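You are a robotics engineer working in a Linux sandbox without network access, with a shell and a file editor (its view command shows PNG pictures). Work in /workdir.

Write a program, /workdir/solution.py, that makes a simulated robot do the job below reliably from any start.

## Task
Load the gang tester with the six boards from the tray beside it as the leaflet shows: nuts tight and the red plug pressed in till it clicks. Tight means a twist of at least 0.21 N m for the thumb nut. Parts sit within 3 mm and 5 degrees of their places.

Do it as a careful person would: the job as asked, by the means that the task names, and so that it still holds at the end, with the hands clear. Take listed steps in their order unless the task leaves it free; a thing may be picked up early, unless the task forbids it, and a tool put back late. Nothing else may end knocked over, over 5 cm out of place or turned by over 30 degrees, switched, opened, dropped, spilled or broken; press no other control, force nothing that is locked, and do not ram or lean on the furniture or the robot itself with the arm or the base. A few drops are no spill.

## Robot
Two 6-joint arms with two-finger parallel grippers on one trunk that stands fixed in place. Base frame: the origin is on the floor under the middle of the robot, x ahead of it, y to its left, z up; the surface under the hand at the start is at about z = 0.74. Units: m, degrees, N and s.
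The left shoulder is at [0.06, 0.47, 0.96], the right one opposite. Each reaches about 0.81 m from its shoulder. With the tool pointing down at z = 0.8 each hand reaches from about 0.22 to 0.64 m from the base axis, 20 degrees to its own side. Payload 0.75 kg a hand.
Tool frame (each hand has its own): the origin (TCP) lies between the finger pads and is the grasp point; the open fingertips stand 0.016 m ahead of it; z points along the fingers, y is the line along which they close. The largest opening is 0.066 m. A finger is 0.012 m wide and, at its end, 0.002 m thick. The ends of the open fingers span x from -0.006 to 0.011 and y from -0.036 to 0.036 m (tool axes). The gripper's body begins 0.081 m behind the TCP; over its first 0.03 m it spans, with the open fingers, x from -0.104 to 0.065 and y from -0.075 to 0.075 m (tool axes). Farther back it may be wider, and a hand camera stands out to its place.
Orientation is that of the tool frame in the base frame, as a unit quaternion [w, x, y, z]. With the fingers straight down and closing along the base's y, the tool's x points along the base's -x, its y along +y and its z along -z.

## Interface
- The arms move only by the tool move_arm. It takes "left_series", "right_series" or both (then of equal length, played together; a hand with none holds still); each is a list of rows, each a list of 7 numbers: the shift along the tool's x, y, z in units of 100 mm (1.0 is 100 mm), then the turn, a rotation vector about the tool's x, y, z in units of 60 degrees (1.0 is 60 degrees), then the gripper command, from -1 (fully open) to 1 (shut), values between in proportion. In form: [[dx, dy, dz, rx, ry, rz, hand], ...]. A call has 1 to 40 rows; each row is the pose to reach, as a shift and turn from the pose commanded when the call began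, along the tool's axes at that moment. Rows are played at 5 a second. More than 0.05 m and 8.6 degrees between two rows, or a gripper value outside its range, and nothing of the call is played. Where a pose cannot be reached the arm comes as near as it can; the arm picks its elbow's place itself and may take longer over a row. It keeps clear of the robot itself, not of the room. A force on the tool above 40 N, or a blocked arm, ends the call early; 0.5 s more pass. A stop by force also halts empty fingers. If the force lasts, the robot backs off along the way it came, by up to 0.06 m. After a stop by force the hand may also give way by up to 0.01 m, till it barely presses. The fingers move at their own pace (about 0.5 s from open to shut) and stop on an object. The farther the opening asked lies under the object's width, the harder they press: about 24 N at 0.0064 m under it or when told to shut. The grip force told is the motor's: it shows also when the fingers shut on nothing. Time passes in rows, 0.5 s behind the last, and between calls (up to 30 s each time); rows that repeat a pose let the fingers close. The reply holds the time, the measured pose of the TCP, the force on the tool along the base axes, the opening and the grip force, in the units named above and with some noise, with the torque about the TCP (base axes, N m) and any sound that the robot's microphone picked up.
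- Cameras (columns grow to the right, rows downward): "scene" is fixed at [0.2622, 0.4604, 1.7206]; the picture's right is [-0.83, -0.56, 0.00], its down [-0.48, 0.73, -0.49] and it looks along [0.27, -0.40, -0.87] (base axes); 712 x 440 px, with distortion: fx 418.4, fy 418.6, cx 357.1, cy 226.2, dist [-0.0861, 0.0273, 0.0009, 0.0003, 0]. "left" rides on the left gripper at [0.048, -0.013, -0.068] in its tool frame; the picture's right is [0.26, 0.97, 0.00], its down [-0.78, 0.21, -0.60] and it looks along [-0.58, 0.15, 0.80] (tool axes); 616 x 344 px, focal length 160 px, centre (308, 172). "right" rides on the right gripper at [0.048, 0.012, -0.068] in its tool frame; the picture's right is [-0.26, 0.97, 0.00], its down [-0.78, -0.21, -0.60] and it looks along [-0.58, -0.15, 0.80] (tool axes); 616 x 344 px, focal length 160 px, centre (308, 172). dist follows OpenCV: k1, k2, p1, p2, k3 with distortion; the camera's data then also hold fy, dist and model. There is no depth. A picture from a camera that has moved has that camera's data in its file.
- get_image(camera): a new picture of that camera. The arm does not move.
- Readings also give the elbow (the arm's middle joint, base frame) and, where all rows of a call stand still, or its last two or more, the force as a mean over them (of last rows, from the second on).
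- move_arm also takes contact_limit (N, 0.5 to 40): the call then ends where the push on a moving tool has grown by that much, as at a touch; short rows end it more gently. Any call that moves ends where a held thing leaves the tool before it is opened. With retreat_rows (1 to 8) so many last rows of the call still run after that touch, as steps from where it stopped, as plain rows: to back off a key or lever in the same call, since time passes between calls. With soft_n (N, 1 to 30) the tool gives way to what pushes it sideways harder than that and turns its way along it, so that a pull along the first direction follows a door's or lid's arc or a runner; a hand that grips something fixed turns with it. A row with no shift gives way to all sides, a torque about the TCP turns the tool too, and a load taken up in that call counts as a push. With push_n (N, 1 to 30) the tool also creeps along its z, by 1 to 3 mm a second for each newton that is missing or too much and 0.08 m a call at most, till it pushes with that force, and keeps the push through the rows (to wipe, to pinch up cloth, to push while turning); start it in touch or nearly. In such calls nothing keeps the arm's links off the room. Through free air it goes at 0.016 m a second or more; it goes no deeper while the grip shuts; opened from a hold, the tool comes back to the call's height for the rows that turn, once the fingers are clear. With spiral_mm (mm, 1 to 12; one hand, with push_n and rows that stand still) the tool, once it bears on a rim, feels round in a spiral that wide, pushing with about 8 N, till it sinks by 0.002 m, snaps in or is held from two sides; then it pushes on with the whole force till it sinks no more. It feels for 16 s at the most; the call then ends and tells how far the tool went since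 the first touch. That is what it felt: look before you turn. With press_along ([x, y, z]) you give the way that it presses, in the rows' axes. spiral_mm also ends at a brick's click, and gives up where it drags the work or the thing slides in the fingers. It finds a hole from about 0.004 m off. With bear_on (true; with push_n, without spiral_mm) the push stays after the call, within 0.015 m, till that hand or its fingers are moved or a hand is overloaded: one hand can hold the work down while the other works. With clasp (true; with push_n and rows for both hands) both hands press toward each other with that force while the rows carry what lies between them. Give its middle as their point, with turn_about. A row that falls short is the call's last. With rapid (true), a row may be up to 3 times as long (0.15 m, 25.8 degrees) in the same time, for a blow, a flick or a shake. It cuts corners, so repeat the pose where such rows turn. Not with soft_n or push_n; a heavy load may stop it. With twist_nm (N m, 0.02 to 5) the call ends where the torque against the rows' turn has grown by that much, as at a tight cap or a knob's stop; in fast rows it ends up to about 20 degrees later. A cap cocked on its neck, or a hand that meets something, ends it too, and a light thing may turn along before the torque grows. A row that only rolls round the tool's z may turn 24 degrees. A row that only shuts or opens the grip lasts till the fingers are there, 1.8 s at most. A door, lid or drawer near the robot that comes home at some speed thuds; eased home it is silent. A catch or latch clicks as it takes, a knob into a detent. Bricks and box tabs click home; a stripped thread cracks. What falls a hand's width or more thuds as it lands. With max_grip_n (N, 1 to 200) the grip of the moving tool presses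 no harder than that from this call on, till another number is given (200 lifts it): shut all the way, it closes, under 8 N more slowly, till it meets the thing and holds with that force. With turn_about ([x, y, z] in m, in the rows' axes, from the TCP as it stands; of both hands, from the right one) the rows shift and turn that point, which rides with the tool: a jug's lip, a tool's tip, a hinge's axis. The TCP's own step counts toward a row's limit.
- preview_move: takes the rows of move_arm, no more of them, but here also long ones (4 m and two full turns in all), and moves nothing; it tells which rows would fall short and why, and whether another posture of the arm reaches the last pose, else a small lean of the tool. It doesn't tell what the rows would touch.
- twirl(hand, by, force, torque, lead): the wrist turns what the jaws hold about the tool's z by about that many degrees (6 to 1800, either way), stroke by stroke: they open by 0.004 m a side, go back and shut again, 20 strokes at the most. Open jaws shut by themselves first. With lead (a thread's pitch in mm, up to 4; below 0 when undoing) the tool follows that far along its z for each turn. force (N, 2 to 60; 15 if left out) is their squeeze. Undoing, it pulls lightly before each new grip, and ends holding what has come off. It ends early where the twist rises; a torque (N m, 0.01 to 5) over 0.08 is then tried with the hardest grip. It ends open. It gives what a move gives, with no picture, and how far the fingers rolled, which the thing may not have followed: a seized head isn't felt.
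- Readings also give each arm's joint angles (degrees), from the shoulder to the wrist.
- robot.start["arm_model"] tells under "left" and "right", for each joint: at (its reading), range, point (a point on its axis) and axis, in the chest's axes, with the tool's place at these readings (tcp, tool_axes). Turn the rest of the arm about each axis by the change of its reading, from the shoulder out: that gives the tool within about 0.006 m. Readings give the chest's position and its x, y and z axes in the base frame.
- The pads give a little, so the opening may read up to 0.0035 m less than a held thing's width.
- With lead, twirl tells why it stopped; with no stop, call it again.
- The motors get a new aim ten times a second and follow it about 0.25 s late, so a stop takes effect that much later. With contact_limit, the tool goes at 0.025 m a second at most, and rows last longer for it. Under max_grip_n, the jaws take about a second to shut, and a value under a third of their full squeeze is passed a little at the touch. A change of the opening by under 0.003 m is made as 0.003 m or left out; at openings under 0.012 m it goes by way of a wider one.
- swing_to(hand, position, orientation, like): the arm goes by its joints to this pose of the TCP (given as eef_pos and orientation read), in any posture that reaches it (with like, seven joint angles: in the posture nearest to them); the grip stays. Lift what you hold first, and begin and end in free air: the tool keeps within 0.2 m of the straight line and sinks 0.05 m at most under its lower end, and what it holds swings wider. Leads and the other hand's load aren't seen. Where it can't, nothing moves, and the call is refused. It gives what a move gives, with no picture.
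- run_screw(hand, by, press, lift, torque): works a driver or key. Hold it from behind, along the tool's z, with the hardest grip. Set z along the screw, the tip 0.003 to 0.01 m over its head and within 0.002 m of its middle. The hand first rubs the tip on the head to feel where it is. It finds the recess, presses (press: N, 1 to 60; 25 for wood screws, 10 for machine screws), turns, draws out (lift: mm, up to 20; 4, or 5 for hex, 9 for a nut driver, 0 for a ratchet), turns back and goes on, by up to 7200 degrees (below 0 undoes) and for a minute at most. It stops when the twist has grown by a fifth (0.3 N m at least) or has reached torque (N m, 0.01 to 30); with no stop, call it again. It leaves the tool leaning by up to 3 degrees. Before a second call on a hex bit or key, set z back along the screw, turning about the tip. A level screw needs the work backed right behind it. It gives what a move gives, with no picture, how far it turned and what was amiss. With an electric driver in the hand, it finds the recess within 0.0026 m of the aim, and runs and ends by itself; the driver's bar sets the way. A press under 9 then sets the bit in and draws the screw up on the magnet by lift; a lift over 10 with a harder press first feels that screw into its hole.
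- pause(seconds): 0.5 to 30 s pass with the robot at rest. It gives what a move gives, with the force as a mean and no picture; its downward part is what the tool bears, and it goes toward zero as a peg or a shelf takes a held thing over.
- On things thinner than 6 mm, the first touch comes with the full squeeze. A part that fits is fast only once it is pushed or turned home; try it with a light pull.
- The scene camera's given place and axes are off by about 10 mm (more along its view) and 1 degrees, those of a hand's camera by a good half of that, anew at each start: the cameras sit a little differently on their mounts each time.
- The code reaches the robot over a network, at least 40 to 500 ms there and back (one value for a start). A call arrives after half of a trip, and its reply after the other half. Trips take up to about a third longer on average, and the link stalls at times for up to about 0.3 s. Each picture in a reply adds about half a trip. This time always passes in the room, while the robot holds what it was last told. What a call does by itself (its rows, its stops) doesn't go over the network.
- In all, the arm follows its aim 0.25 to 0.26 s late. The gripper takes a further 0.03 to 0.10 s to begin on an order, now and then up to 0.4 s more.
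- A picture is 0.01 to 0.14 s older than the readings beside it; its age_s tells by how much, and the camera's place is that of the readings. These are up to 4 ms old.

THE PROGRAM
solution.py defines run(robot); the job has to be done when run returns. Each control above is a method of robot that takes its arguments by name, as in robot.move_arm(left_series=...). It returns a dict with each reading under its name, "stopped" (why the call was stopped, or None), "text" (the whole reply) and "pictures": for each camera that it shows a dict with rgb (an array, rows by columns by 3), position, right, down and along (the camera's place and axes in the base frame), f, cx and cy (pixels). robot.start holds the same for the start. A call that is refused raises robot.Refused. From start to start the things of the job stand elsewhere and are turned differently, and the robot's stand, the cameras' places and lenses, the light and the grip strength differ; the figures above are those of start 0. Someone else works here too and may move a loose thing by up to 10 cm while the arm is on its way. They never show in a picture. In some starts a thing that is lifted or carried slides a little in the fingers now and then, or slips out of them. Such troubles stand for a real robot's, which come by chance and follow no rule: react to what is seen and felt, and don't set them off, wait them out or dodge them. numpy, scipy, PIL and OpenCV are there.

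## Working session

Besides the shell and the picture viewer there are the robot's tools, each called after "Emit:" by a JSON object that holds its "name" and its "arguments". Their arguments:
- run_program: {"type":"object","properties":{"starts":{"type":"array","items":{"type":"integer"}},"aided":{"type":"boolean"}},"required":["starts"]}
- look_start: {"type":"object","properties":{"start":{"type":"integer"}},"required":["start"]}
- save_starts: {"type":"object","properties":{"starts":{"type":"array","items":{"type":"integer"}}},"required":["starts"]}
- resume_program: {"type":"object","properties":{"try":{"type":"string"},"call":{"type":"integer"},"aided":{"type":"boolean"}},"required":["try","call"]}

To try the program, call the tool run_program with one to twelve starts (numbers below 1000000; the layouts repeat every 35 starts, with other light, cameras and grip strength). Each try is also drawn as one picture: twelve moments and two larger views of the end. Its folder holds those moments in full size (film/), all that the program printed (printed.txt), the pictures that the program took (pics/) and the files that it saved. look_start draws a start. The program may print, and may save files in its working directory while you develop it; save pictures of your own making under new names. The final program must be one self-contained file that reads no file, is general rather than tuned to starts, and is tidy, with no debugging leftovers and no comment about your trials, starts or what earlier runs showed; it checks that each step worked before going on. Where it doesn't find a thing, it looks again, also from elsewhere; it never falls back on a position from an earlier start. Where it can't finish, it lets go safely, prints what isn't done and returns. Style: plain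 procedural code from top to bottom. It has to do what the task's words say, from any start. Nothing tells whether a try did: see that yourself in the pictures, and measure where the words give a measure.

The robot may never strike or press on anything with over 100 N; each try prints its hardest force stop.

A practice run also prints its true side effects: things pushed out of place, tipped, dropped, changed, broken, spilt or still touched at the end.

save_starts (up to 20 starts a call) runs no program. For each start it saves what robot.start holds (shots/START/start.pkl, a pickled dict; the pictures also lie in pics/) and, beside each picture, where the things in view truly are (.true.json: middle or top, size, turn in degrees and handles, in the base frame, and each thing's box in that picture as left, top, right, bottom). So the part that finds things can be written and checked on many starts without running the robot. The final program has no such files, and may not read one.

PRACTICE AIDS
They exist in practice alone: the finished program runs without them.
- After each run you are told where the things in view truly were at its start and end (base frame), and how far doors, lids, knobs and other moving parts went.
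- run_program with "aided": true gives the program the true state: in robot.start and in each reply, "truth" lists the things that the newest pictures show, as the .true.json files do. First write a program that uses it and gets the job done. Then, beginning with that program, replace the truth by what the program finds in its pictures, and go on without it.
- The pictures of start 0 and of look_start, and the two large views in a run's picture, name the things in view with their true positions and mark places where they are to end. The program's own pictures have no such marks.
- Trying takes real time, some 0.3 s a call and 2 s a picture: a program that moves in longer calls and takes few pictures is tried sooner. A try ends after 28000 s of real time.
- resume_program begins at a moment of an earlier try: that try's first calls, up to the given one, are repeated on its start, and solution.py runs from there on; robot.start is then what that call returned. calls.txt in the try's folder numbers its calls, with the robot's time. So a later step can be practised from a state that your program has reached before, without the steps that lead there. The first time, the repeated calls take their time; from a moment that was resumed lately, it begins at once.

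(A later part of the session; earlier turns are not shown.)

```bash
cd /workdir && ls && wc -l src/*.py dev/*.py && cat mk.sh && cat dev/sl.sh && ls runs
```

```text
__pycache__
dev
mk.sh
pics
runs
shots
solution.py
src
start0
v
   109 src/p1.py
   149 src/p2.py
   132 src/p3.py
    73 src/p4.py
    99 src/p5.py
   106 src/p6.py
    73 src/p7.py
    98 src/p8.py
    24 dev/ba.py
    28 dev/core.py
    13 dev/ex2.py
    14 dev/ex3.py
     8 dev/ex4.py
    16 dev/ex5.py
    20 dev/ex6.py
    27 dev/ex7.py
    29 dev/ex8.py
    20 dev/ex_base.py
    28 dev/fing.py
    21 dev/geo.py
    55 dev/hook.py
    30 dev/kin.py
   101 dev/lib.py
    28 dev/par.py
    44 dev/par2.py
    20 dev/pnp.py
    16 dev/sheet.py
     8 dev/t1.py
    23 dev/t10.py
    11 dev/t11.py
    40 dev/t12.py
    17 dev/t13.py
    18 dev/t14.py
    16 dev/t15.py
    24 dev/t16.py
    18 dev/t17.py
    16 dev/t18.py
    14 dev/t19.py
    28 dev/t2.py
    21 dev/t20.py
    13 dev/t21.py
    10 dev/t22.py
    18 dev/t3.py
    14 dev/t4.py
    30 dev/t5.py
     7 dev/t6.py
    26 dev/t7.py
    10 dev/t8.py
    13 dev/t9.py
   168 dev/vis.py
    16 dev/zoom.py
  1960 total
#!/bin/sh
# mk.sh [extra files]: build solution.py from src (+ dev extras)
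cat /workdir/src/p*.py "$@" > /workdir/solution.py; python -m py_compile /workdir/solution.py
#!/bin/sh
# compact log view: sl.sh run from to
sed -n "$2,$3p" /workdir/runs/$1*/log.txt | sed -e 's/  */ /g' -e 's/\[ /[/g' -e 's/ \]/]/g' -e 's/\. / /g' -e 's/\.\]/]/g' | cut -c1-${4:-170}
002_start1
004_start1
005_start1
006_start1
007_start1
008_start11
009_start15
009_start2
009_start6
009_start9
010_start2
010_start9
011_start2
011_start9
012_start3
013_start3
014_start2
```

```bash
cd /workdir && cat src/p1*.py src/p2*.py
```

```text
"""Loads the gang tester: boards, probe heads, clamp bars, thumb nuts and the interlock plug.

Things are found by fitting solid models to the edges in the hand cameras' pictures. Poses are 4 x 4
matrices in the tester's frame: origin on the table under the middle stud, axes as the robot's base.
"""
from itertools import product
from types import SimpleNamespace as Record

import cv2
import numpy as np
from scipy.spatial import ConvexHull
from scipy.spatial.transform import Rotation


# ---------------------------------------------------------------- geometry

def rx(a):
    c, s = np.cos(np.radians(a)), np.sin(np.radians(a))
    return np.array([[1, 0, 0], [0, c, -s], [0, s, c]])


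def ry(a):
    c, s = np.cos(np.radians(a)), np.sin(np.radians(a))
    return np.array([[c, 0, s], [0, 1, 0], [-s, 0, c]])


def rz(a):
    c, s = np.cos(np.radians(a)), np.sin(np.radians(a))
    return np.array([[c, -s, 0], [s, c, 0], [0, 0, 1]])


def frame(p=(0, 0, 0), R=np.eye(3)):
    T = np.eye(4)
    T[:3, :3], T[:3, 3] = R, p
    return T


def inv(T):
    return frame(-T[:3, :3].T @ T[:3, 3], T[:3, :3].T)


def apply(T, p):
    return np.asarray(p) @ T[..., :3, :3].swapaxes(-1, -2) + (T[..., None, :3, 3] if T.ndim > 2 else T[:3, 3])


def nudge(x):
    """The pose for a shift (m) and a rotation vector (degrees)."""
    return frame(x[:3], Rotation.from_rotvec(x[3:], degrees=True).as_matrix())


def between(A, B):
    """The shift and rotation vector that lead from A to B, in A's axes."""
    D = inv(A) @ B
    return np.r_[D[:3, 3], Rotation.from_matrix(D[:3, :3]).as_rotvec(degrees=True)]


def raised(T, height):
    return frame([0, 0, height]) @ T


def heading(T):
    return np.degrees(np.arctan2(T[1, 0], T[0, 0]))


def unit(v):
    return v / (np.linalg.norm(v, axis=-1, keepdims=True) + 1e-12)


def tool_pose(p, yaw=0, pitch=0, roll=0):
    """A hand at p that points down, leaning its fingers by pitch toward the direction yaw."""
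    return frame(p, rz(yaw) @ ry(180 - pitch) @ rz(roll))


# ---------------------------------------------------------------- the arms' kinematics, in the base frame

UPPER, FOREARM, HAND, BEND = 0.30594, 0.3, 0.1997, 11.31


def shoulder(side):
    return np.array([0.06, -0.47 * side, 0.96])


def forward(side, q):
    A = rz(side * q[0])
    B = A @ ry(q[1] + q[2])
    R = B @ rz(side * q[3]) @ ry(q[4]) @ rz(side * q[5])
    return frame(shoulder(side) + UPPER * (A @ ry(q[1] + BEND))[:, 2] + FOREARM * B[:, 2] + HAND * R[:, 2], R)


def inverse(side, T):
    """Joint angles for a tool pose, elbow up. Out of reach, the elbow comes out straight."""
    w = T[:3, 3] - HAND * T[:3, 2] - shoulder(side)
    bend = np.arccos(np.clip((w @ w - UPPER ** 2 - FOREARM ** 2) / (2 * UPPER * FOREARM), -1, 1))
    rise = np.arctan2(np.hypot(w[0], w[1]), w[2]) - np.arctan2(FOREARM * np.sin(bend), UPPER + FOREARM * np.cos(bend))
    waist = np.arctan2(w[1], w[0])
    M = (rz(np.degrees(waist)) @ ry(np.degrees(rise + bend))).T @ T[:3, :3]
    q = [side * waist, rise, bend, side * np.arctan2(M[1, 2], M[0, 2]), np.arccos(np.clip(M[2, 2], -1, 1)),
         side * np.arctan2(M[2, 1], -M[2, 0])]
    return np.degrees(q) + [0, -BEND, BEND, 0, 0, 0]


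def levers(side, q):
    """How far the upper arm, the forearm and the hand stick out, and the hand's pull on the wrist's first two joints."""
    A = rz(side * q[0])
    B = A @ ry(q[1] + q[2])
    C = B @ rz(side * q[3])
    hand = (C @ ry(q[4]))[:, 2]
    return np.array([np.sin(np.radians(q[1] + BEND)), B[:, 2] @ A[:, 0], hand @ A[:, 0],
                     side * (hand[0] * B[1, 2] - hand[1] * B[0, 2]), hand[0] * C[1, 1] - hand[1] * C[0, 1]])


# ---------------------------------------------------------------- solid models, given in mm

WHITE, GREY, STEEL, CASE = (230, 228, 222), (180, 178, 172), (170, 170, 170), (185, 180, 170)
PLATE, PAD, PANEL, FOAM, DARK = (42, 40, 50), (66, 65, 82), (105, 105, 108), (56, 60, 70), (52, 55, 53)
TEAL, GREEN, BROWN, GOLD = (110, 165, 170), (165, 188, 145), (120, 82, 55), (205, 175, 90)
BLUE, RED, BLACK, RIM = (60, 118, 190), (200, 75, 68), (25, 22, 22), (82, 86, 95)
COLUMN, STUD_TOP = 0.082, 0.101


def hull(points, colour, edges=True):
    return np.array(points, float) / 1000, np.array(colour, float), edges


def box(x0, x1, y0, y1, z0, z1, colour, edges=True):
    return hull(list(product((x0, x1), (y0, y1), (z0, z1))), colour, edges)


def prism(corners, z0, z1, colour, edges=True):
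    return hull([(x, y, z) for x, y in corners for z in (z0, z1)], colour, edges)


def circle(x, y, r, n=16):
    return [(x + r * np.cos(a), y + r * np.sin(a)) for a in np.arange(n) * 2 * np.pi / n]


def oval(x, y, r, half):
    return [(x + r * np.cos(a), y + s * (half + r * np.sin(a))) for a in np.linspace(0, np.pi, 7) for s in (-1, 1)]


def spot(corners, z, colour):
    return prism(corners, z - 0.3, z + 0.05, colour)


def moved(solids, T):
    return [(apply(T, p), colour, edges) for p, colour, edges in solids]


def build(solids, step):
    """A body of convex solids: their planes, and samples along the edges that show in pictures."""
    planes, samples = [], []
    for s, (p, _, edges) in enumerate(solids):
        h = ConvexHull(p)
        n = h.equations[:, :3]
        face = (n @ n.T > 0.9995).argmax(1)
        planes.append(h.equations[np.unique(face)])
        for i, k in product(range(len(n)), range(3)):
            j = h.neighbors[i, k]
            if i < j and face[i] != face[j]:
                a, b = p[np.delete(h.simplices[i], k)]
                count = max(1, round(np.linalg.norm(b - a) / step))
                samples += [(s, edges, *(a + (b - a) * (m + 0.5) / count), *(b - a), *n[i], *n[j]) for m in range(count)]
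    samples, most = np.array(samples), max(map(len, planes))
    shown = samples[samples[:, 1] > 0]
    centre = np.array([(p.min(0) + p.max(0)) / 2 for p, _, _ in solids])
    corners = np.vstack([p for p, _, _ in solids])
    return Record(planes=np.array([np.pad(q, ((0, most - len(q)), (0, 0)), 'edge') for q in planes]), centre=centre,
                  radius=np.array([np.linalg.norm(s[0] - c, axis=1).max() for s, c in zip(solids, centre)]),
                  colour=np.array([s[1] for s in solids]), corners=corners, size=np.linalg.norm(corners, axis=1).max(),
                  skin=np.vstack([corners, samples[::int(0.003 / step) + 1, 2:5]]), solid=shown[:, 0].astype(int),
                  point=shown[:, 2:5], tangent=unit(shown[:, 5:8]), n1=shown[:, 8:11], n2=shown[:, 11:14])


def tester_solids():
    nest = [box(5.9, 23.1, -23.9, 23.9, 46, 55.5, GREY), box(27.2, 104.9, -21.9, 21.9, 46, 51.8, PAD),
            box(23.2, 40.2, 28.7, 33.9, 46, 55.3, WHITE), box(23.2, 40.2, -33.9, -28.7, 46, 55.3, WHITE),
            box(108.8, 114, -33.9, 33.9, 46, 55.3, WHITE), box(90, 114, 28.7, 33.9, 46, 55.3, WHITE),
            box(76.8, 114, -33.9, -11.7, 46, 55.3, WHITE)]
    nest += [prism(circle(14.6, y, 1.8, 6), 55, 62, STEEL, False) for y in (-13, 13)]
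    solids = [box(-123.6, 123.6, -128.4, 125.5, 38.3, 46, PLATE), box(-123.6, 123.6, -169.6, -128.4, 38.3, 45.6, PANEL),
              box(-123.6, 123.6, -169.6, 125.5, 0, 38.3, CASE, False)]
    for y in (COLUMN, 0, -COLUMN):
        solids += moved(nest, frame([0, y, 0])) + moved(nest, frame([0, y, 0], rz(180)))
        solids += moved([prism(circle(0, 0, 3.6, 8), 46, 78, PANEL, False), prism(circle(0, 0, 4.1, 12), 78, 101, STEEL)],
                        frame([0, y, 0]))
    solids += [box(-77, -43, y, y + 2, 45, 55.7, BLACK) for y in (-161, -139)]
    return solids + [box(x, x + 2, -161, -137, 45, 55.7, BLACK) for x in (-77, -45)]


def board_solids():
    return [prism([(-42, -25), (-39, -28), (10.2, -28), (10.2, 28), (-39, 28), (-42, 25)], 0, 1.6, GREEN),
            prism([(10.2, -11), (39, -11), (42, -8), (42, 25), (39, 28), (10.2, 28)], 0, 1.6, GREEN),
            prism(oval(27.3, 8.3, 12.6, 5.6), 1.6, 6.3, DARK), spot(oval(27.3, 8.3, 8.1, 5.6), 6.3, (170, 180, 150)),
            box(-1.7, 12.2, -27.3, -13.3, 1.6, 6.8, DARK), box(-19.7, -11.7, 8, 16.1, 1.6, 2, DARK),
            box(-29.2, -24.7, -11, -4.9, 1.6, 2, DARK)]


def head_solids():
    solids = [box(-25, -11.6, -21.9, 21.9, 0.3, 18.7, BROWN), box(-11.6, 25, -21.9, 21.9, 3.2, 18.7, BROWN)]
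    for s in (-1, 1):
        solids.append(hull([(x, s * y, z) for x in (-7.7, 23.6) for y, z in ((12.7, 18), (16.5, 18), (14.2, 23), (16.5, 23))], BROWN))
        solids.append(spot(circle(-18.4, s * 13, 2.2, 12), 18.7, BLACK))
        solids += [spot(circle(-2.8 + 8.5 * i, s * y, 1.5, 8), 18.7, GOLD) for i in range(4) for y in (3.9, 19.5)]
    return solids


def finger_solids(s):
    def cut(x, z, thickness):
        return [(x, s * 0.1 * (16 - z), z), (x, s * (0.1 * (16 - z) + thickness), z)]
    return [hull(cut(-0.44, 16, 1.9) + cut(9.44, 16, 1.9) + cut(20.2, -38, 20.4) + cut(-19.7, -38, 20.4), DARK),
            hull(cut(21, -37, 21) + cut(-20, -37, 21) + cut(-26.5, -57, 24) + cut(30.5, -48, 24) + cut(31.5, -60, 24)
                 + cut(-20.5, -85, 24) + cut(19.5, -85, 24), DARK, False),
            hull(cut(13, -10, 12.5) + cut(-9, -10, 12.5) + cut(19, -37, 25) + cut(-19, -37, 25) + cut(-20, -70, 29) + cut(20, -70, 29),
                 DARK, False)]


TESTER = build(tester_solids(), 0.0025)
TABLE = build([box(-340, 330, -700, 700, -20, 0, TEAL, False)], 1)
LEAFLET = build([hull([(x, y, z) for x, z in ((160, 0), (330, 0), (320, 265)) for y in (-310, 270)], WHITE, False)], 1)
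FINGERS = {s: build(finger_solids(s), 0.001) for s in (-1, 1)}
PALM = build([box(-36, 32, -76, 76, -112, -78, DARK), box(-34, 34, -34, 34, -235, -112, DARK),
              hull([(x, y, z) for x, z in ((30, -84), (48, -70), (61, -74), (68, -87), (55, -97)) for y in (-24, 24)], DARK),
              hull([(x, y, z) for x, z in ((-36, -116), (-97, -95), (-112, -126), (-76, -149)) for y in (-25, 25)], DARK)], 0.008)
BODY = dict(
    board=build(board_solids(), 0.0012),
    head=build(head_solids(), 0.0012),
    bar=build([box(-50, 50, -12, 12, 0, 11.8, BLUE), spot(circle(0, 0, 4.6), 11.8, (12, 25, 60))], 0.0012),
    nut=build([prism(circle(0, 0, 14.2, 20), 0, 14.2, DARK), spot(circle(0, 0, 6.1), 14.2, GOLD),
               spot(circle(0, 0, 3.8), 14.25, BLACK)], 0.0012),
    plug=build([hull([(x * (15.2 - e), y * (10.3 - e), z) for x, y in product((-1, 1), (-1, 1))
                      for z, e in ((13, 0), (32, 0), (34.1, 2.2))], RED), box(-13.2, 13.2, -8.7, 8.7, 0, 13, RED)], 0.0012),
    tray=build([box(-129.5, 129.5, y, y + 10, 0, 62, RIM) for y in (-135, 125)]
               + [box(x, x + 10, -135, 135, 0, 62, RIM) for x in (-129.5, 119.5)]
               + [box(x0, x1, -125, 125, 0, z, FOAM, False) for x0, x1, z in ((-120, -66, 35), (-39, 39, 35), (65, 120, 35), (-66, 65, 22))],
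               0.004))
POCKETS = [frame([x, y, 0]) for x in (-0.052, 0.052) for y in (-0.0737, 0, 0.0737)]


def fingers(T, gap):
    return [(FINGERS[s], T @ frame([0, s * gap / 2, 0])) for s in (-1, 1)]


def depth_in(points, body, T, limit):
    """How near any of the points comes to a body, at most limit; below zero inside it."""
    p = apply(inv(T), points)
    p = p[(p * p).sum(1) < (body.size + limit) ** 2]
    i, s = np.nonzero((p * p).sum(1)[:, None] - 2 * p @ body.centre.T + (body.centre ** 2).sum(1) < (body.radius + limit) ** 2)
    return (np.einsum('nfk,nk->nf', body.planes[s, :, :3], p[i]) + body.planes[s, :, 3]).max(1).min(initial=limit)


def clearance(movers, scene, limit=0.03):
    """The least distance between two lists of placed bodies, at most limit."""
    for (a, A), (b, B) in product(movers, scene):
        if np.linalg.norm(A[:3, 3] - B[:3, 3]) < a.size + b.size + limit:
            limit = min(depth_in(apply(A, a.skin), b, B, limit), depth_in(apply(B, b.skin), a, A, limit))
            if limit < 0:
                break
    return limit
```

```bash
cd /workdir && cat src/p3*.py src/p4*.py src/p5*.py
```

```text
# ---------------------------------------------------------------- fitting bodies to pictures

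def pixel(view, p):
    return view.f * p[..., :2] / np.maximum(p[..., 2:], 1e-3) + view.centre


def rays(view, uv):
    return unit(np.c_[(np.asarray(uv, float) - view.centre) / view.f, np.ones(len(uv))])


def inside(view, uv, margin=2):
    h, w = view.rgb.shape[:2]
    return (uv[..., 0] > margin) & (uv[..., 0] < w - 1 - margin) & (uv[..., 1] > margin) & (uv[..., 1] < h - 1 - margin)


def sample(image, uv):
    flat = uv.reshape(-1, 2).astype(np.float32)
    grid = np.pad(flat, ((0, -len(flat) % 256 + 256), (0, 0))).reshape(-1, 256, 2)
    out = cv2.remap(image, grid, None, cv2.INTER_LINEAR, borderMode=cv2.BORDER_REPLICATE)
    return out.reshape(grid.shape[0] * 256, -1)[:len(flat)].reshape(*uv.shape[:-1], *image.shape[2:])


def cast(view, scene, uv):
    """What each pixel's ray meets first: distance, body, solid and shaded colour."""
    sight = rays(view, uv)
    middle = unit(sight.sum(0))
    spread = np.arccos(np.clip((sight @ middle).min(initial=1), -1, 1))
    depth, owner, solid = np.full(len(uv), 9.0), np.full(len(uv), -1), np.full(len(uv), -1)
    colour = np.zeros((len(uv), 3))
    for k, (body, T) in enumerate(scene):
        local = inv(T) @ view.pose
        eye = local[:3, 3]
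        c = (body.centre - eye) @ local[:3, :3]
        far = np.linalg.norm(c, axis=1)
        near = np.flatnonzero((far < body.radius) | (np.arccos(np.clip(c @ middle / far, -1, 1))
                                                     < spread + np.arcsin(np.minimum(body.radius / far, 1))))
        r, s = np.nonzero(far[near] ** 2 - np.maximum(sight @ c[near].T, 0) ** 2 < body.radius[near] ** 2)
        if not len(r):
            continue
        s, planes = near[s], body.planes
        rate = np.einsum('nfk,nk->nf', planes[s, :, :3], sight[r] @ local[:3, :3].T) + 1e-12
        t = -(planes[..., :3] @ eye + planes[..., 3])[s] / rate
        entering = np.where(rate < 0, t, -9)
        face, first = entering.argmax(1), entering.max(1)
        hit = np.flatnonzero((first > 0) & (first < np.where(rate > 0, t, 9).min(1)) & (first < depth[r]))
        hit = hit[np.argsort(-first[hit])]
        r, s = r[hit], s[hit]
        depth[r], owner[r], solid[r] = first[hit], k, s
        colour[r] = body.colour[s] * (0.72 + 0.28 * planes[s, face[hit], :3] @ T[2, :3])[:, None]
    return depth, owner, solid, colour


def outline(view, body, T, others, backdrop=None, most=1000):
    """The visible edge samples of a body, each with the step in colour that is expected across it."""
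    to_camera = inv(view.pose) @ T
    sight = inv(to_camera)[:3, 3] - body.point
    front1, front2 = (body.n1 * sight).sum(1) > 0, (body.n2 * sight).sum(1) > 0
    sharp = (body.n1 * body.n2).sum(1) < 0.8
    p = apply(to_camera, body.point)
    uv = pixel(view, p)
    keep = np.flatnonzero(((front1 != front2) | (front1 & sharp)) & (p[:, 2] > 0.015) & inside(view, uv))
    keep = keep[np.linspace(0, len(keep) - 1, min(len(keep), 2 * most)).astype(int)]
    p, uv = p[keep], uv[keep]
    normal = unit(pixel(view, p + 1e-4 * body.tangent[keep] @ to_camera[:3, :3].T) - uv) @ [[0, 1], [-1, 0]]
    found = cast(view, [(body, T)] + others, np.vstack([uv + k * normal for k in (-0.6, 0.6, -1.6, 1.6)]))
    depth, owner, solid, colour = (np.stack(np.split(a, 4)) for a in found)
    distance = np.linalg.norm(p, axis=1)
    own = (owner == 0) & (solid == body.solid[keep])
    hidden = (depth < distance - 0.008) & ~own
    if backdrop is not None:
        colour[owner < 0], owner[owner < 0] = backdrop, 0
    step = colour[3] - colour[2]
    good = ((own & (depth > distance - 0.006))[:2].any(0) & ~hidden.any(0) & (owner >= 0).all(0)
            & (np.linalg.norm(step, axis=1) > 30) & ((step * (colour[1] - colour[0])).sum(1) > 0.3 * (step * step).sum(1)))
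    return Record(point=body.point[keep[good]], uv=uv[good], normal=normal[good], step=step[good])


def measure(view, edges, span):
    """Where each edge sample truly lies along its normal, and how clearly it shows."""
    k = np.arange(-span - 2, span + 3)
    line = edges.uv[:, None] + k[:, None] * edges.normal[:, None]
    side = (edges.normal @ [[0, 1], [-1, 0]])[:, None]
    profile = np.einsum('nkc,nc->nk', sum(sample(view.rgb, line + a * side) for a in (-1, 0, 1)) / 3, unit(edges.step))
    g = (profile[:, 2:] - profile[:, :-2]) / np.linalg.norm(edges.step, axis=1)[:, None]
    peak = (g[:, 1:-1] >= g[:, 2:]) & (g[:, 1:-1] > g[:, :-2])
    merit = np.clip(g[:, 1:-1], 0, 0.7) * peak * np.exp(-0.5 * (k[2:-2] / (span + 0.5)) ** 2)
    i, n = merit.argmax(1) + 1, np.arange(len(g))
    a, b, c = g[n, i - 1], g[n, i], g[n, i + 1]
    shift = k[i + 1] + np.clip((c - a) / np.maximum(4 * b - 2 * a - 2 * c, 1e-6), -0.5, 0.5)
    return edges.uv + shift[:, None] * edges.normal, np.clip((merit.max(1) - 0.1) / 0.3, 0, 1)


def fit(view, body, T, others, sigma, spans=(5, 3, 2), prior=None, backdrop=None):
    """Slide a body, held to a prior pose by sigma, till its edges lie on those of the picture.

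    Gives the pose, the share of its edge samples that were found, their count, and the information in them.
    """
    prior, stiff = T if prior is None else prior, 1 / np.square(sigma)
    for span in spans:
        edges = outline(view, body, T, others, backdrop)
        if len(edges.uv) < 12:
            return Record(pose=T, share=0.0, count=0, info=np.zeros((6, 6)))
        target, clear = measure(view, edges, span)
        for scale in span * np.array([1, 0.6, 0.4, 0.3]):
            to_camera = inv(view.pose) @ T
            p = apply(to_camera, edges.point)
            miss = ((pixel(view, p) - target) * edges.normal).sum(1)
            pull = np.c_[edges.normal, -(edges.normal * p[:, :2]).sum(1) / p[:, 2]] * view.f / p[:, 2:] @ to_camera[:3, :3]
            J = np.c_[pull, np.radians(np.cross(edges.point, pull))]
            weight = clear / (1 + (miss / scale) ** 2) ** 2
            info = J.T @ (J * weight[:, None])
            T = T @ nudge(-np.linalg.solve(info + np.diag(stiff), J.T @ (weight * miss) + stiff * between(prior, T)))
    return Record(pose=T, share=np.mean((clear > 0.2) & (np.abs(miss) < 1)), count=len(miss), info=info)


def search(view, body, T, others, poses, blur=1.5, backdrop=None):
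    """How well the body's edges, as they show at T, agree with the picture at each of many poses near it."""
    edges = outline(view, body, T, others, backdrop, most=300)
    if len(edges.uv) < 12:
        return np.zeros(len(poses))
    if blur not in view.slopes:
        soft = cv2.GaussianBlur(view.rgb, (0, 0), blur)
        view.slopes[blur] = [cv2.Sobel(soft, -1, dx, 1 - dx, scale=blur * 0.3) for dx in (1, 0)]
    want = edges.step / (edges.step ** 2).sum(1)[:, None]
    merits = []
    for some in np.array_split(np.asarray(poses), len(poses) // 300 + 1):
        uv = pixel(view, apply(inv(view.pose) @ some, edges.point))
        g = sum((sample(slope, uv) * want).sum(2) * n for slope, n in zip(view.slopes[blur], edges.normal.T))
        merits.append((np.clip(g, -0.2, 0.6) * inside(view, uv)).mean(1))
    return np.concatenate(merits)


# ---------------------------------------------------------------- where a hand truly is

# An arm's errors: joint offsets, sag, gains, the base against the tester, the fingers against the wrist.
ERROR = np.r_[[2.5] * 6, 0, 0.5, 0.5, 0.5, 0.5, 0, [0.015] * 6, 0.03, 0.03, 0.008, 0.7, 0.7, 3, [0.0015] * 3, [0.5] * 3]
DRIFT = np.r_[[0.1, 0.12, 0.15, 0.2, 0.2, 0.2], np.zeros(24)]
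OPEN = build([solid for s in (-1, 1) for solid in moved(finger_solids(s)[:2], frame([0, 0.033 * s, 0]))], 0.001)
FIXED = [(TESTER, np.eye(4)), (TABLE, np.eye(4))]


def slack(arm, q, error):
    upper, fore, _, twist, tilt = levers(arm.side, q)
    return error[:6] + error[6:12] * [0, upper + fore, fore, twist, tilt, 0] + error[12:18] * (q - [35, 40, 60, 0, 60, 0])


def locate(arm, q=None, error=None):
    """The true pose of the fingers at these readings of the joints."""
    q, error = arm.q if q is None else q, arm.error if error is None else error
    return nudge(error[18:24]) @ arm.base @ forward(arm.side, q + slack(arm, q, error)) @ nudge(error[24:])


def joints(arm, T):
    """The readings at which the fingers truly have this pose."""
    q = inverse(arm.side, inv(nudge(arm.error[18:24]) @ arm.base) @ T @ inv(nudge(arm.error[24:])))
    return q - slack(arm, q - arm.error[:6], arm.error)


def snap(arm):
    """A picture from the hand's camera, its colours evened out by those of the table."""
    picture = arm.robot.get_image(camera=arm.name)['pictures'][arm.name]
    rgb = picture['rgb'].astype(np.float32)
    r, g, b = rgb.transpose(2, 0, 1)
    table = (g > 1.2 * r) & (b > 1.2 * r) & (np.abs(b - 1.03 * g) < 0.2 * g) & (g > 60)
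    if table.sum() > 5000:
        arm.balance = (TEAL / np.median(rgb[table], 0)).astype(np.float32)
    axes = Rotation.from_matrix(np.transpose([picture['right'], picture['down'], picture['along']])).as_matrix()
    return Record(rgb=rgb * arm.balance, f=picture['f'], centre=np.array([picture['cx'], picture['cy']]) - 0.5, slopes={},
                  q=arm.q, gap=arm.gap, pose=inv(forward(arm.side, arm.q)) @ frame(picture['position'], axes))


def find_fingers(view):
    """Fit the open fingers to a picture whose pose is the camera's given place on the hand."""
    T, backdrop = np.eye(4), (150, 170, 170)
    for step, blur in ((0.004, 3), (0.0015, 1.5)):
        poses = [frame(step * np.array(d)) @ T for d in product(range(-4, 5), repeat=3)]
        T = poses[search(view, OPEN, T, [], poses, blur, backdrop).argmax()]
    found = fit(view, OPEN, T, [], [0.01] * 3 + [0.15] * 3, (4, 3, 2, 2), np.eye(4), backdrop)
    return found.share, inv(found.pose) @ view.pose


def learn(arm, view, things=()):
    """Place the picture by the tester in it, and correct the arm's errors by that. Tells whether the tester showed."""
    T = locate(arm, view.q)
    view.pose = T @ arm.eye
    others = [(TABLE, np.eye(4))] + fingers(T, view.gap) + list(things)
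    H = np.transpose([between(np.eye(4), T @ inv(locate(arm, view.q, arm.error + d))) for d in 1e-4 * np.eye(len(ERROR))]) / 1e-4
    arm.doubt += np.diag((DRIFT * min(1, 0.2 + np.abs(view.q - arm.seen_at).max() / 30)) ** 2)
    arm.seen_at = view.q
    spread = H @ arm.doubt @ H.T
    starts = [np.eye(4)]
    if np.trace(spread[3:, 3:]) > 1:
        poses = np.array([nudge(x) for x in np.random.default_rng(0).multivariate_normal(np.zeros(6), spread, 4000)])
        starts = poses[np.argsort(-search(view, TESTER, np.eye(4), others, poses, 2.5))[:5]]
    found = max((fit(view, TESTER, S, others, [0.02] * 3 + [4] * 3, (5, 3, 2, 2)) for S in starts), key=lambda f: f.share)
    if found.share < 0.5 or found.count < 350:
        return False
    noise = np.linalg.inv(found.info * 150 / found.count + np.diag([1e2] * 3 + [1e-3] * 3))
    gain = arm.doubt @ H.T @ np.linalg.inv(spread + noise)
    arm.error = arm.error + gain @ between(np.eye(4), found.pose)
    arm.doubt = arm.doubt - gain @ H @ arm.doubt
    view.pose = locate(arm, view.q) @ arm.eye
    return True


# ---------------------------------------------------------------- finding things

# For each kind: the turn after which it looks the same, its patch's size, the edge samples that must show.
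LOOKS = dict(board=(360, 0.02, 200), head=(360, 0.014, 180), bar=(180, 0.016, 180), nut=(10, 0.009, 70), plug=(180, 0.009, 60))
LYING = [0.01, 0.01, 0.002, 0.4, 0.4, 10]
IN_TRAY, ON_TABLE = 0.036, dict(board=0.004)


def placed(things, without=None):
    return [(BODY[t.kind], t.pose) for t in things if t is not without and t.pose is not None]


def apart(A, B):
    return np.linalg.norm(A[:2, 3] - B[:2, 3])


def level(T):
    return frame(T[:3, 3], rz(heading(T)))


def coloured(kind, rgb):
    r, g, b = np.moveaxis(rgb, -1, 0)
    return dict(board=(g > 1.1 * b) & (g > 1.04 * r) & (g > 110) & (r > 0.75 * g), head=(r > 1.08 * g) & (g > 0.55 * r) & (g > 1.1 * b),
                bar=(b > 1.3 * g) & (b > 2 * r), nut=rgb.max(-1) < 105, plug=(r > 1.7 * g) & (r > 1.6 * b))[kind]


def patches(view, kind, floor, scene):
    """Points on a level where the picture has a patch of a thing's colour and size that the scene doesn't explain."""
    step, top = LOOKS[kind][1] / 4, 0.8 * BODY[kind].corners[:, 2].max()
    grid = np.stack(np.meshgrid(np.arange(-0.35, 0.26, step), np.arange(-0.62, 0.58, step), [floor + top]), -1)[:, :, 0]
    p = apply(inv(view.pose), grid)
    uv = pixel(view, p)
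    match = coloured(kind, sample(view.rgb, uv)) & inside(view, uv) & (p[..., 2] > 0.02)
    if match.any():
        match[match] = cast(view, scene, uv[match])[0] > np.linalg.norm(p[match], axis=1) + 0.001
    match = match.astype(np.float32)
    merit = cv2.GaussianBlur(match, (0, 0), 4) - cv2.GaussianBlur(match, (0, 0), 9)
    peak = (merit >= cv2.dilate(merit, np.ones((9, 9)))) & (merit > 0.09)
    return (grid[peak] - [0, 0, top])[np.argsort(-merit[peak])[:10]]


def recognise(view, kind, T, scene):
    """The best fit of a thing near a pose, however it is turned about the upright."""
    body, (turn, size, least), tries = BODY[kind], LOOKS[kind], []
    steps = product(range(-11, 12) if kind == 'bar' else range(-4, 5), range(-4, 5), (-5, 0, 5))
    shifts = np.array([frame([x * size / 5, y * size / 5, 0], rz(a)) for x, y, a in steps])
    for yaw in range(0, turn, 15):
        S = frame(T[:3, 3], rz(yaw) @ T[:3, :3])
        merit = search(view, body, S, scene, S @ shifts, 1.3)
        tries.append((merit.max(), S @ shifts[merit.argmax()]))
    tries = [fit(view, body, S, scene, LYING, (3, 2, 2)) for _, S in sorted(tries, key=lambda t: -t[0])[:4]]
    return max(tries, key=lambda f: f.share * min(f.count, least))


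def convincing(kind, found):
    return found.share > 0.68 and found.count >= LOOKS[kind][2]


def update(things, view, hand, kind):
    """Bring the list's loose things of a kind up to date from a picture: refit the known, add the new, drop the gone."""
    known = [t for t in things if t.kind == kind and t.state == 'loose']
    rest = FIXED + hand + placed(t for t in things if not any(t is k for k in known))
    points = [p for floor in {ON_TABLE.get(kind, 0), IN_TRAY * (kind == 'board')}
              for p in patches(view, kind, floor, rest + [(LEAFLET, np.eye(4))])]
    fits = []
    for p in points:
        if not any(apart(f.pose, frame(p)) < LOOKS[kind][1] for f in fits if f.share > 0.85):
            fits.append(recognise(view, kind, frame(p), rest + placed(t for t in known if apart(t.pose, frame(p)) > 2 * LOOKS[kind][1])))
    for thing in known:
        fits.append(fit(view, BODY[kind], thing.pose, rest + placed(known, thing), LYING, (5, 3, 2)))
        if fits[-1].count >= LOOKS[kind][2] and fits[-1].share < 0.5:
            thing.merit = 0
    for found in sorted((f for f in fits if convincing(kind, f)), key=lambda f: -f.share * min(f.count, 2 * LOOKS[kind][2])):
        near = [t for t in known if apart(t.pose, found.pose) < 2 * LOOKS[kind][1]]
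        if not near:
            near.append(Record(kind=kind, state='loose', merit=0, view=None))
            known += near
            things += near
        merit = found.share ** 3 * found.count / np.linalg.norm(found.pose[:3, 3] - view.pose[:3, 3])
        if near[0].view is not view and merit > 0.4 * near[0].merit:
            near[0].pose, near[0].merit, near[0].view = found.pose, merit, view
    things[:] = [t for t in things if t.merit > 0]
    if kind == 'board':
        update_tray(things, view, hand)


def update_tray(things, view, hand):
    """Put the tray where its pockets hold the boards that lie at its height, and its rim fits the picture."""
    boards = [t for t in things if t.kind == 'board' and t.state == 'loose' and abs(t.pose[2, 3] - IN_TRAY) < 0.008]
    fresh = [t for t in boards if t.view is view]
    if fresh:
        T = level(max(fresh, key=lambda t: t.merit).pose)
        poses = [raised(T, -T[2, 3]) @ inv(pocket) for pocket in POCKETS]
        trays = [t for t in things if t.kind == 'tray']
        merit = [sum(apart(P @ pocket, t.pose) < 0.01 for pocket, t in product(POCKETS, boards))
                 + search(view, BODY['tray'], P, FIXED + hand, [P], 2.5)[0] + 0.2 * any(apart(P, t.pose) < 0.01 for t in trays) for P in poses]
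        things[:] = [t for t in things if t.kind != 'tray'] + [Record(kind='tray', state='fixed', merit=1, view=view, pose=poses[np.argmax(merit)])]
```

```bash
cd /workdir && cat src/p6*.py src/p7*.py src/p8*.py
```

```text
# ---------------------------------------------------------------- moving an arm

LOWEST, HIGHEST = np.array([-100, -60, 20, -120, 12, -171]), np.array([100, 85, 165, 120, 122, 171])


class Trouble(Exception):
    """A step that didn't work."""


def lag(side, q, sense):
    """How far the joints trail their command: by gravity, and by friction against the way they last moved."""
    upper, fore, hand, twist, tilt = levers(side, q)
    sag = [0, 0.891 * upper + 0.963 * fore + 0.118 * hand - 0.3, 0.159 + 0.254 * fore + 0.046 * hand, 0.374 * twist, 0.206 * tilt, 0]
    return sag - sense * [0.05, 0.288 + 0.41 * upper + 0.27 * fore, 0.33, 0.13, 0.155, 0.146]


def note(arm, reply, touching=False):
    """Take in a reply. In free air, the readings also tell what the arm is commanded to."""
    turn = Rotation.from_quat(np.roll(reply[arm.name + '_orientation'], -1))
    arm.q = inverse(arm.side, frame(reply[arm.name + '_eef_pos'], turn.as_matrix()))
    arm.gap, arm.force, arm.torque = (np.array(reply[arm.name + key]) for key in ('_finger_gap', '_ft_force', '_torque'))
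    arm.stopped = reply.get('stopped')
    if arm.stopped or not touching:
        arm.goal, arm.aim = arm.q, forward(arm.side, arm.q - lag(arm.side, arm.q, arm.sense))


def play(arm, path, step=0.025, touching=False, **options):
    """Lead the joints along a path with their lag made up for, in rows of about the given length."""
    aims, last = [], arm.aim
    for q in path:
        arm.sense = np.where(np.abs(q - arm.goal) > [0.03, 0.06, 0.1, 0.15, 0.15, 0.15], np.sign(q - arm.goal), arm.sense)
        for p in np.linspace(arm.goal, q, int(np.abs(q - arm.goal).max() / (12 * step)) + 2):
            aim = forward(arm.side, p - lag(arm.side, p, arm.sense))
            d = between(last, aim)
            if np.linalg.norm(d[:3]) > 0.8 * step or np.linalg.norm(d[3:]) > 200 * step:
                aims.append(aim)
                last = aim
        arm.goal = q
    aims += [aim, aim]
    for start in range(0, len(aims), 40):
        some = aims[start:start + 40]
        rows = [[*(between(arm.aim, aim) / [0.1, 0.1, 0.1, 60, 60, 60]).tolist(), arm.grip] for aim in some]
        reply = arm.robot.move_arm(**{arm.name + '_series': rows}, **options)
        arm.aim = some[-1]
        note(arm, reply, touching or start + 40 < len(aims))
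        if arm.stopped:
            break


def within_reach(arm, T):
    """The joints for a pose; where the arm is too short for it, the hand leans outward."""
    for _ in range(40):
        q = joints(arm, T)
        if q[2] > LOWEST[2] + 2:
            break
        outward = T[:3, 3] - apply(arm.base, shoulder(arm.side))
        T = frame(T[:3, 3], Rotation.from_rotvec(0.01 * unit(np.cross(T[:3, 2], outward))).as_matrix() @ T[:3, :3])
    return q


def straight(arm, A, B):
    d = between(A, B)
    count = int(max(np.linalg.norm(d[:3]) / 0.015, np.linalg.norm(d[3:]) / 8)) + 1
    return [within_reach(arm, A @ nudge(d * (k + 1) / count)) for k in range(count)]


def slide(arm, T, step=0.015, **options):
    play(arm, straight(arm, locate(arm, arm.goal), T), step, **options)


def set_fingers(arm, gap, **options):
    """Open to a gap, or shut with 0, while the arm holds still."""
    arm.grip = float(np.clip(1 - gap / 0.033, -1, 1))
    note(arm, arm.robot.move_arm(**{arm.name + '_series': [[0, 0, 0, 0, 0, 0, arm.grip]] * 2}, **options), True)


def hand_bodies(arm, T):
    return [(PALM, T)] + fingers(T, arm.gap) + ([(BODY[arm.load.kind], T @ arm.held)] if arm.load else [])


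def obstacles(things, without=None):
    return FIXED + [(LEAFLET, np.eye(4))] + placed(things, without)


def travel(arm, things, T):
    """Go to a pose: up, across and down, no higher than it takes to clear everything."""
    A, scene = locate(arm), obstacles(things)
    best = Record(room=-1)
    for height in np.arange(max(A[2, 3], T[2, 3]), 0.32, 0.02).tolist() or [T[2, 3]]:
        rise = [arm.q] + straight(arm, A, raised(A, height - A[2, 3]))
        fall = straight(arm, T, raised(T, height - T[2, 3]))[::-1] + [within_reach(arm, T)]
        across = np.linspace(rise[-1], fall[0], int(np.abs((rise[-1] - fall[0]) * [1, 1, 1, 0.3, 0.3, 0.2]).max() / 1.2) + 3)
        room = 0.015
        for q in across:
            room = clearance(hand_bodies(arm, locate(arm, q)), scene, room) if room > best.room else room
        if room > best.room:
            best = Record(room=room, path=rise + fall)
        if room > 0.0149:
            break
    if best.room < 0.003:
        raise Trouble('no free way for the arm')
    play(arm, best.path)
    if arm.stopped:
        raise Trouble(arm.stopped)


# ---------------------------------------------------------------- choosing a grip

# For each kind: its width, the opening for it, the grip's places along it, their height, how low the fingertips go.
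GRASP = dict(board=Record(width=0.056, opening=0.066, xs=(0.002, -0.003), z=0.0008, low=-0.005, entry=0.012),
             head=Record(width=0.0438, opening=0.06, xs=(-0.008, -0.014, 0), z=0.012, low=0.003, entry=0.016),
             bar=Record(width=0.024, opening=0.042, xs=(0,), z=0.007, low=0.002, entry=0.035),
             nut=Record(width=0.0284, opening=0.046, xs=(0,), z=0.008, low=0.002, entry=0.008),
             plug=Record(width=0.0206, opening=0.04, xs=(0,), z=0.026, low=0.017, entry=0.02))
TIP = np.array([[-0.004, 0, 0.016], [0.010, 0, 0.016]])


def grip_pose(kind, x, pitch, roll, low=None):
    """The hand's pose in a thing's frame, its fingers passing through the grip's place down to the lowest level allowed."""
    spec = GRASP[kind]
    T = tool_pose([x, 0, spec.z], 0, pitch, roll) @ frame([-0.003, 0, 0])
    return T @ frame([0, 0, ((spec.low if low is None else low) - apply(T, TIP)[:, 2].min()) / T[2, 2]])


def alike(kind, T):
    """The poses in which a thing looks as it does at T."""
    return [T @ frame(R=rz(a)) for a in range(0, 360, max(LOOKS[kind][0], 20))]


def stance(arm, T, heights=(0, 0.02)):
    """A cost for working at a pose, by the joints' nearness to their limits; infinite if out of reach."""
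    q = np.array([joints(arm, raised(T, h)) for h in heights])
    if (q < LOWEST).any() or (q > HIGHEST).any():
        return np.inf
    return max(0, 32 - q[:, 2].min()) / 12 + max(0, np.abs(q[:, 5]).max() - 160) / 10


def crowding(kind, T, scene, heights):
    """A cost for how near the open hand comes to other things on its way down to a pose."""
    room = 0.008
    for h in heights:
        S = raised(T, h)
        room = clearance(fingers(S, GRASP[kind].opening), scene, room + 0.004 * (h == 0)) if room > 0 else room
        room = clearance([(PALM, S)], scene, room + 0.004) - 0.004 if room > 0 else room
    return np.inf if room < 0.0005 else (0.008 - min(room, 0.008)) * 250


def choose_grip(arms, things, kind, sources, targets):
    """The best way for one arm to take one of the sources, each a thing and its pose, to one of the targets, or None."""
    spec, options = GRASP[kind], []
    for arm, (rank, x), pitch, roll in product(arms, enumerate(spec.xs), range(-48, 49, 3), (0, 180)):
        G = grip_pose(kind, x, pitch, roll)
        sight = np.degrees(np.arccos(unit(apply(G, arm.eye[:3, 3]) - [x, 0, 0])[2]))
        cost = abs(pitch) / 20 + max(0, sight - 25) / 15 + rank / 3
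        ends = [Record(cost=stance(arm, D @ G, (0, spec.entry + 0.004)), pose=D, heights=(0, 0.015, spec.entry), thing=None) for D in targets]
        if min(end.cost for end in ends) < np.inf:
            starts = [Record(cost=stance(arm, S @ G), pose=S, heights=(0, 0.015, 0.035), thing=thing) for thing, S in sources]
            options += [Record(cost=cost + a.cost + b.cost, arm=arm, G=G, ends=(a, b), thing=a.thing, source=a.pose, target=b.pose)
                        for a, b in product(starts, ends) if a.cost + b.cost < np.inf]
    best = Record(cost=np.inf)
    for option in sorted(options, key=lambda o: o.cost):
        for end in option.ends:
            if option.cost < best.cost:
                if not hasattr(end, 'crowding'):
                    end.crowding = crowding(kind, end.pose @ option.G, obstacles(things, end.thing), end.heights)
                option.cost += end.crowding
        best = option if option.cost < best.cost else best
    return best if best.cost < np.inf else None


def seats():
    """Where everything belongs, in the order of the leaflet."""
    columns, turns = (-COLUMN, 0, COLUMN), (0, 180)
    return ([('board', frame([0, y, 0], rz(a)) @ frame([0.066, 0, 0.0555])) for a in turns for y in columns]
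            + [('head', frame([0, y, 0], rz(a)) @ frame([0.033, 0, 0.0552])) for a in turns for y in columns]
            + [('bar', frame([0, y, 0.0739])) for y in columns] + [('nut', frame([0, y, STUD_TOP])) for y in columns]
            + [('plug', frame([-0.06, -0.149, 0.044]))])


# ---------------------------------------------------------------- taking up and setting down

# Where a hand looks from at first (base frame, for the right hand): x, y, z, yaw, pitch, roll.
LOOKOUTS = [(0.47, -0.12, 1.0, 20, 35, 170), (0.36, 0.0, 0.92, 25, 28, 170), (0.50, -0.08, 0.93, 30, 10, 0),
            (0.56, -0.33, 0.97, 5, 35, 185), (0.44, -0.36, 0.98, 5, 25, 185)]
REST = (0.36, -0.40, 1.0, 0, 15, 190)


def connect(robot, name, side):
    arm = Record(robot=robot, name=name, side=side, sense=np.zeros(6), grip=-1.0, load=None, held=None,
                 base=frame([-0.56, 0.03, -0.74]), error=np.zeros(len(ERROR)), doubt=np.diag(ERROR ** 2),
                 seen_at=np.zeros(6), balance=np.ones(3, np.float32))
    note(arm, robot.start)
    return arm


def posture(arm, x, y, z, yaw, pitch, roll):
    return inverse(arm.side, tool_pose([x, arm.side * y, z], arm.side * yaw, pitch, arm.side * roll))


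def look(arm, things):
    view = snap(arm)
    load = [(BODY[arm.load.kind], locate(arm) @ arm.held)] if arm.load else []
    view.placed = learn(arm, view, placed(things) + load)
    view.hand = fingers(locate(arm), arm.gap)
    return view


def calibrate(arm, things):
    """Look the table over, and learn from that where the camera sits on the hand and how the arm errs."""
    views = []
    for lookout in LOOKOUTS:
        play(arm, [posture(arm, *lookout)])
        views.append(snap(arm))
    arm.eye = max((find_fingers(view) for view in views), key=lambda f: f[0])[1]
    for view in views:
        learn(arm, view)
    for view in views:
        T = locate(arm, view.q)
        view.pose = T @ arm.eye
        for kind in ('board',) if arm.side < 0 else ('head', 'bar', 'nut', 'plug'):
            update(things, view, fingers(T, view.gap), kind)


def check_load(arm, things, view):
    """Measure how the load sits in the fingers."""
    body, T, scene = BODY[arm.load.kind], locate(arm), FIXED + view.hand + placed(things)
    P = T @ arm.held
    slips = np.array([frame([0.002 * x, 0, 0.002 * z], ry(5 * a)) for x, z, a in product(range(-6, 7), range(-6, 7), range(-3, 4))])
    starts = [P, P @ slips[search(view, body, P, scene, P @ slips).argmax()]]
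    found = max((fit(view, body, S, scene, [0.004, 0.0006, 0.004, 0.7, 6, 0.7], (3, 2, 2)) for S in starts), key=lambda f: f.share)
    if found.share > 0.55 and found.count > 40:
        arm.held = inv(T) @ found.pose
    return found


def pick(arm, things, thing, grip):
    spec = GRASP[thing.kind]
    arm.grip = 1 - spec.opening / 0.033
    source = grip.source
    travel(arm, things, raised(source @ grip.G, 0.04))
    for height in (0.018, 0.008):
        view = look(arm, things)
        update(things, view, view.hand, thing.kind)
        if thing.view is not view:
            raise Trouble('the thing is not where it was')
        seen = min(alike(thing.kind, level(thing.pose)), key=lambda T: np.abs(between(source, T)[3:]).max())
        source = frame(seen[:3, 3], source[:3, :3]) if thing.kind == 'nut' else seen
        slide(arm, raised(source @ grip.G, height))
    slide(arm, source @ grip.G)
    set_fingers(arm, 0)
    if not -0.005 < arm.gap - spec.width < 0.002:
        raise Trouble('the fingers missed')
    held = inv(locate(arm)) @ source
    arm.load, thing.pose = thing, None
    arm.held = frame(held[:3, 3] * [1, 0, 1], inv(grip.G)[:3, :3])
    slide(arm, raised(locate(arm), 0.03))


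def place(arm, things, target):
    thing, spec = arm.load, GRASP[arm.load.kind]
    travel(arm, things, raised(target @ inv(arm.held), spec.entry + 0.02))
    for height in (spec.entry + 0.006, spec.entry - 0.002):
        check_load(arm, things, look(arm, things))
        slide(arm, raised(target @ inv(arm.held), height))
    check_load(arm, things, look(arm, things))
    for height in np.arange(spec.entry - 0.006, -0.0061, -0.004):
        slide(arm, raised(target @ inv(arm.held), height), touching=height < 0.002)
    look(arm, things)
    set_fingers(arm, min(spec.width + 0.01, 0.066))
    thing.pose, arm.load = locate(arm) @ arm.held, None
    slide(arm, raised(locate(arm), 0.035))
    view = look(arm, things)
    found = fit(view, BODY[thing.kind], thing.pose, FIXED + view.hand + placed(things, thing), [0.01] * 3 + [5] * 3)
    thing.pose = found.pose
    return found
```

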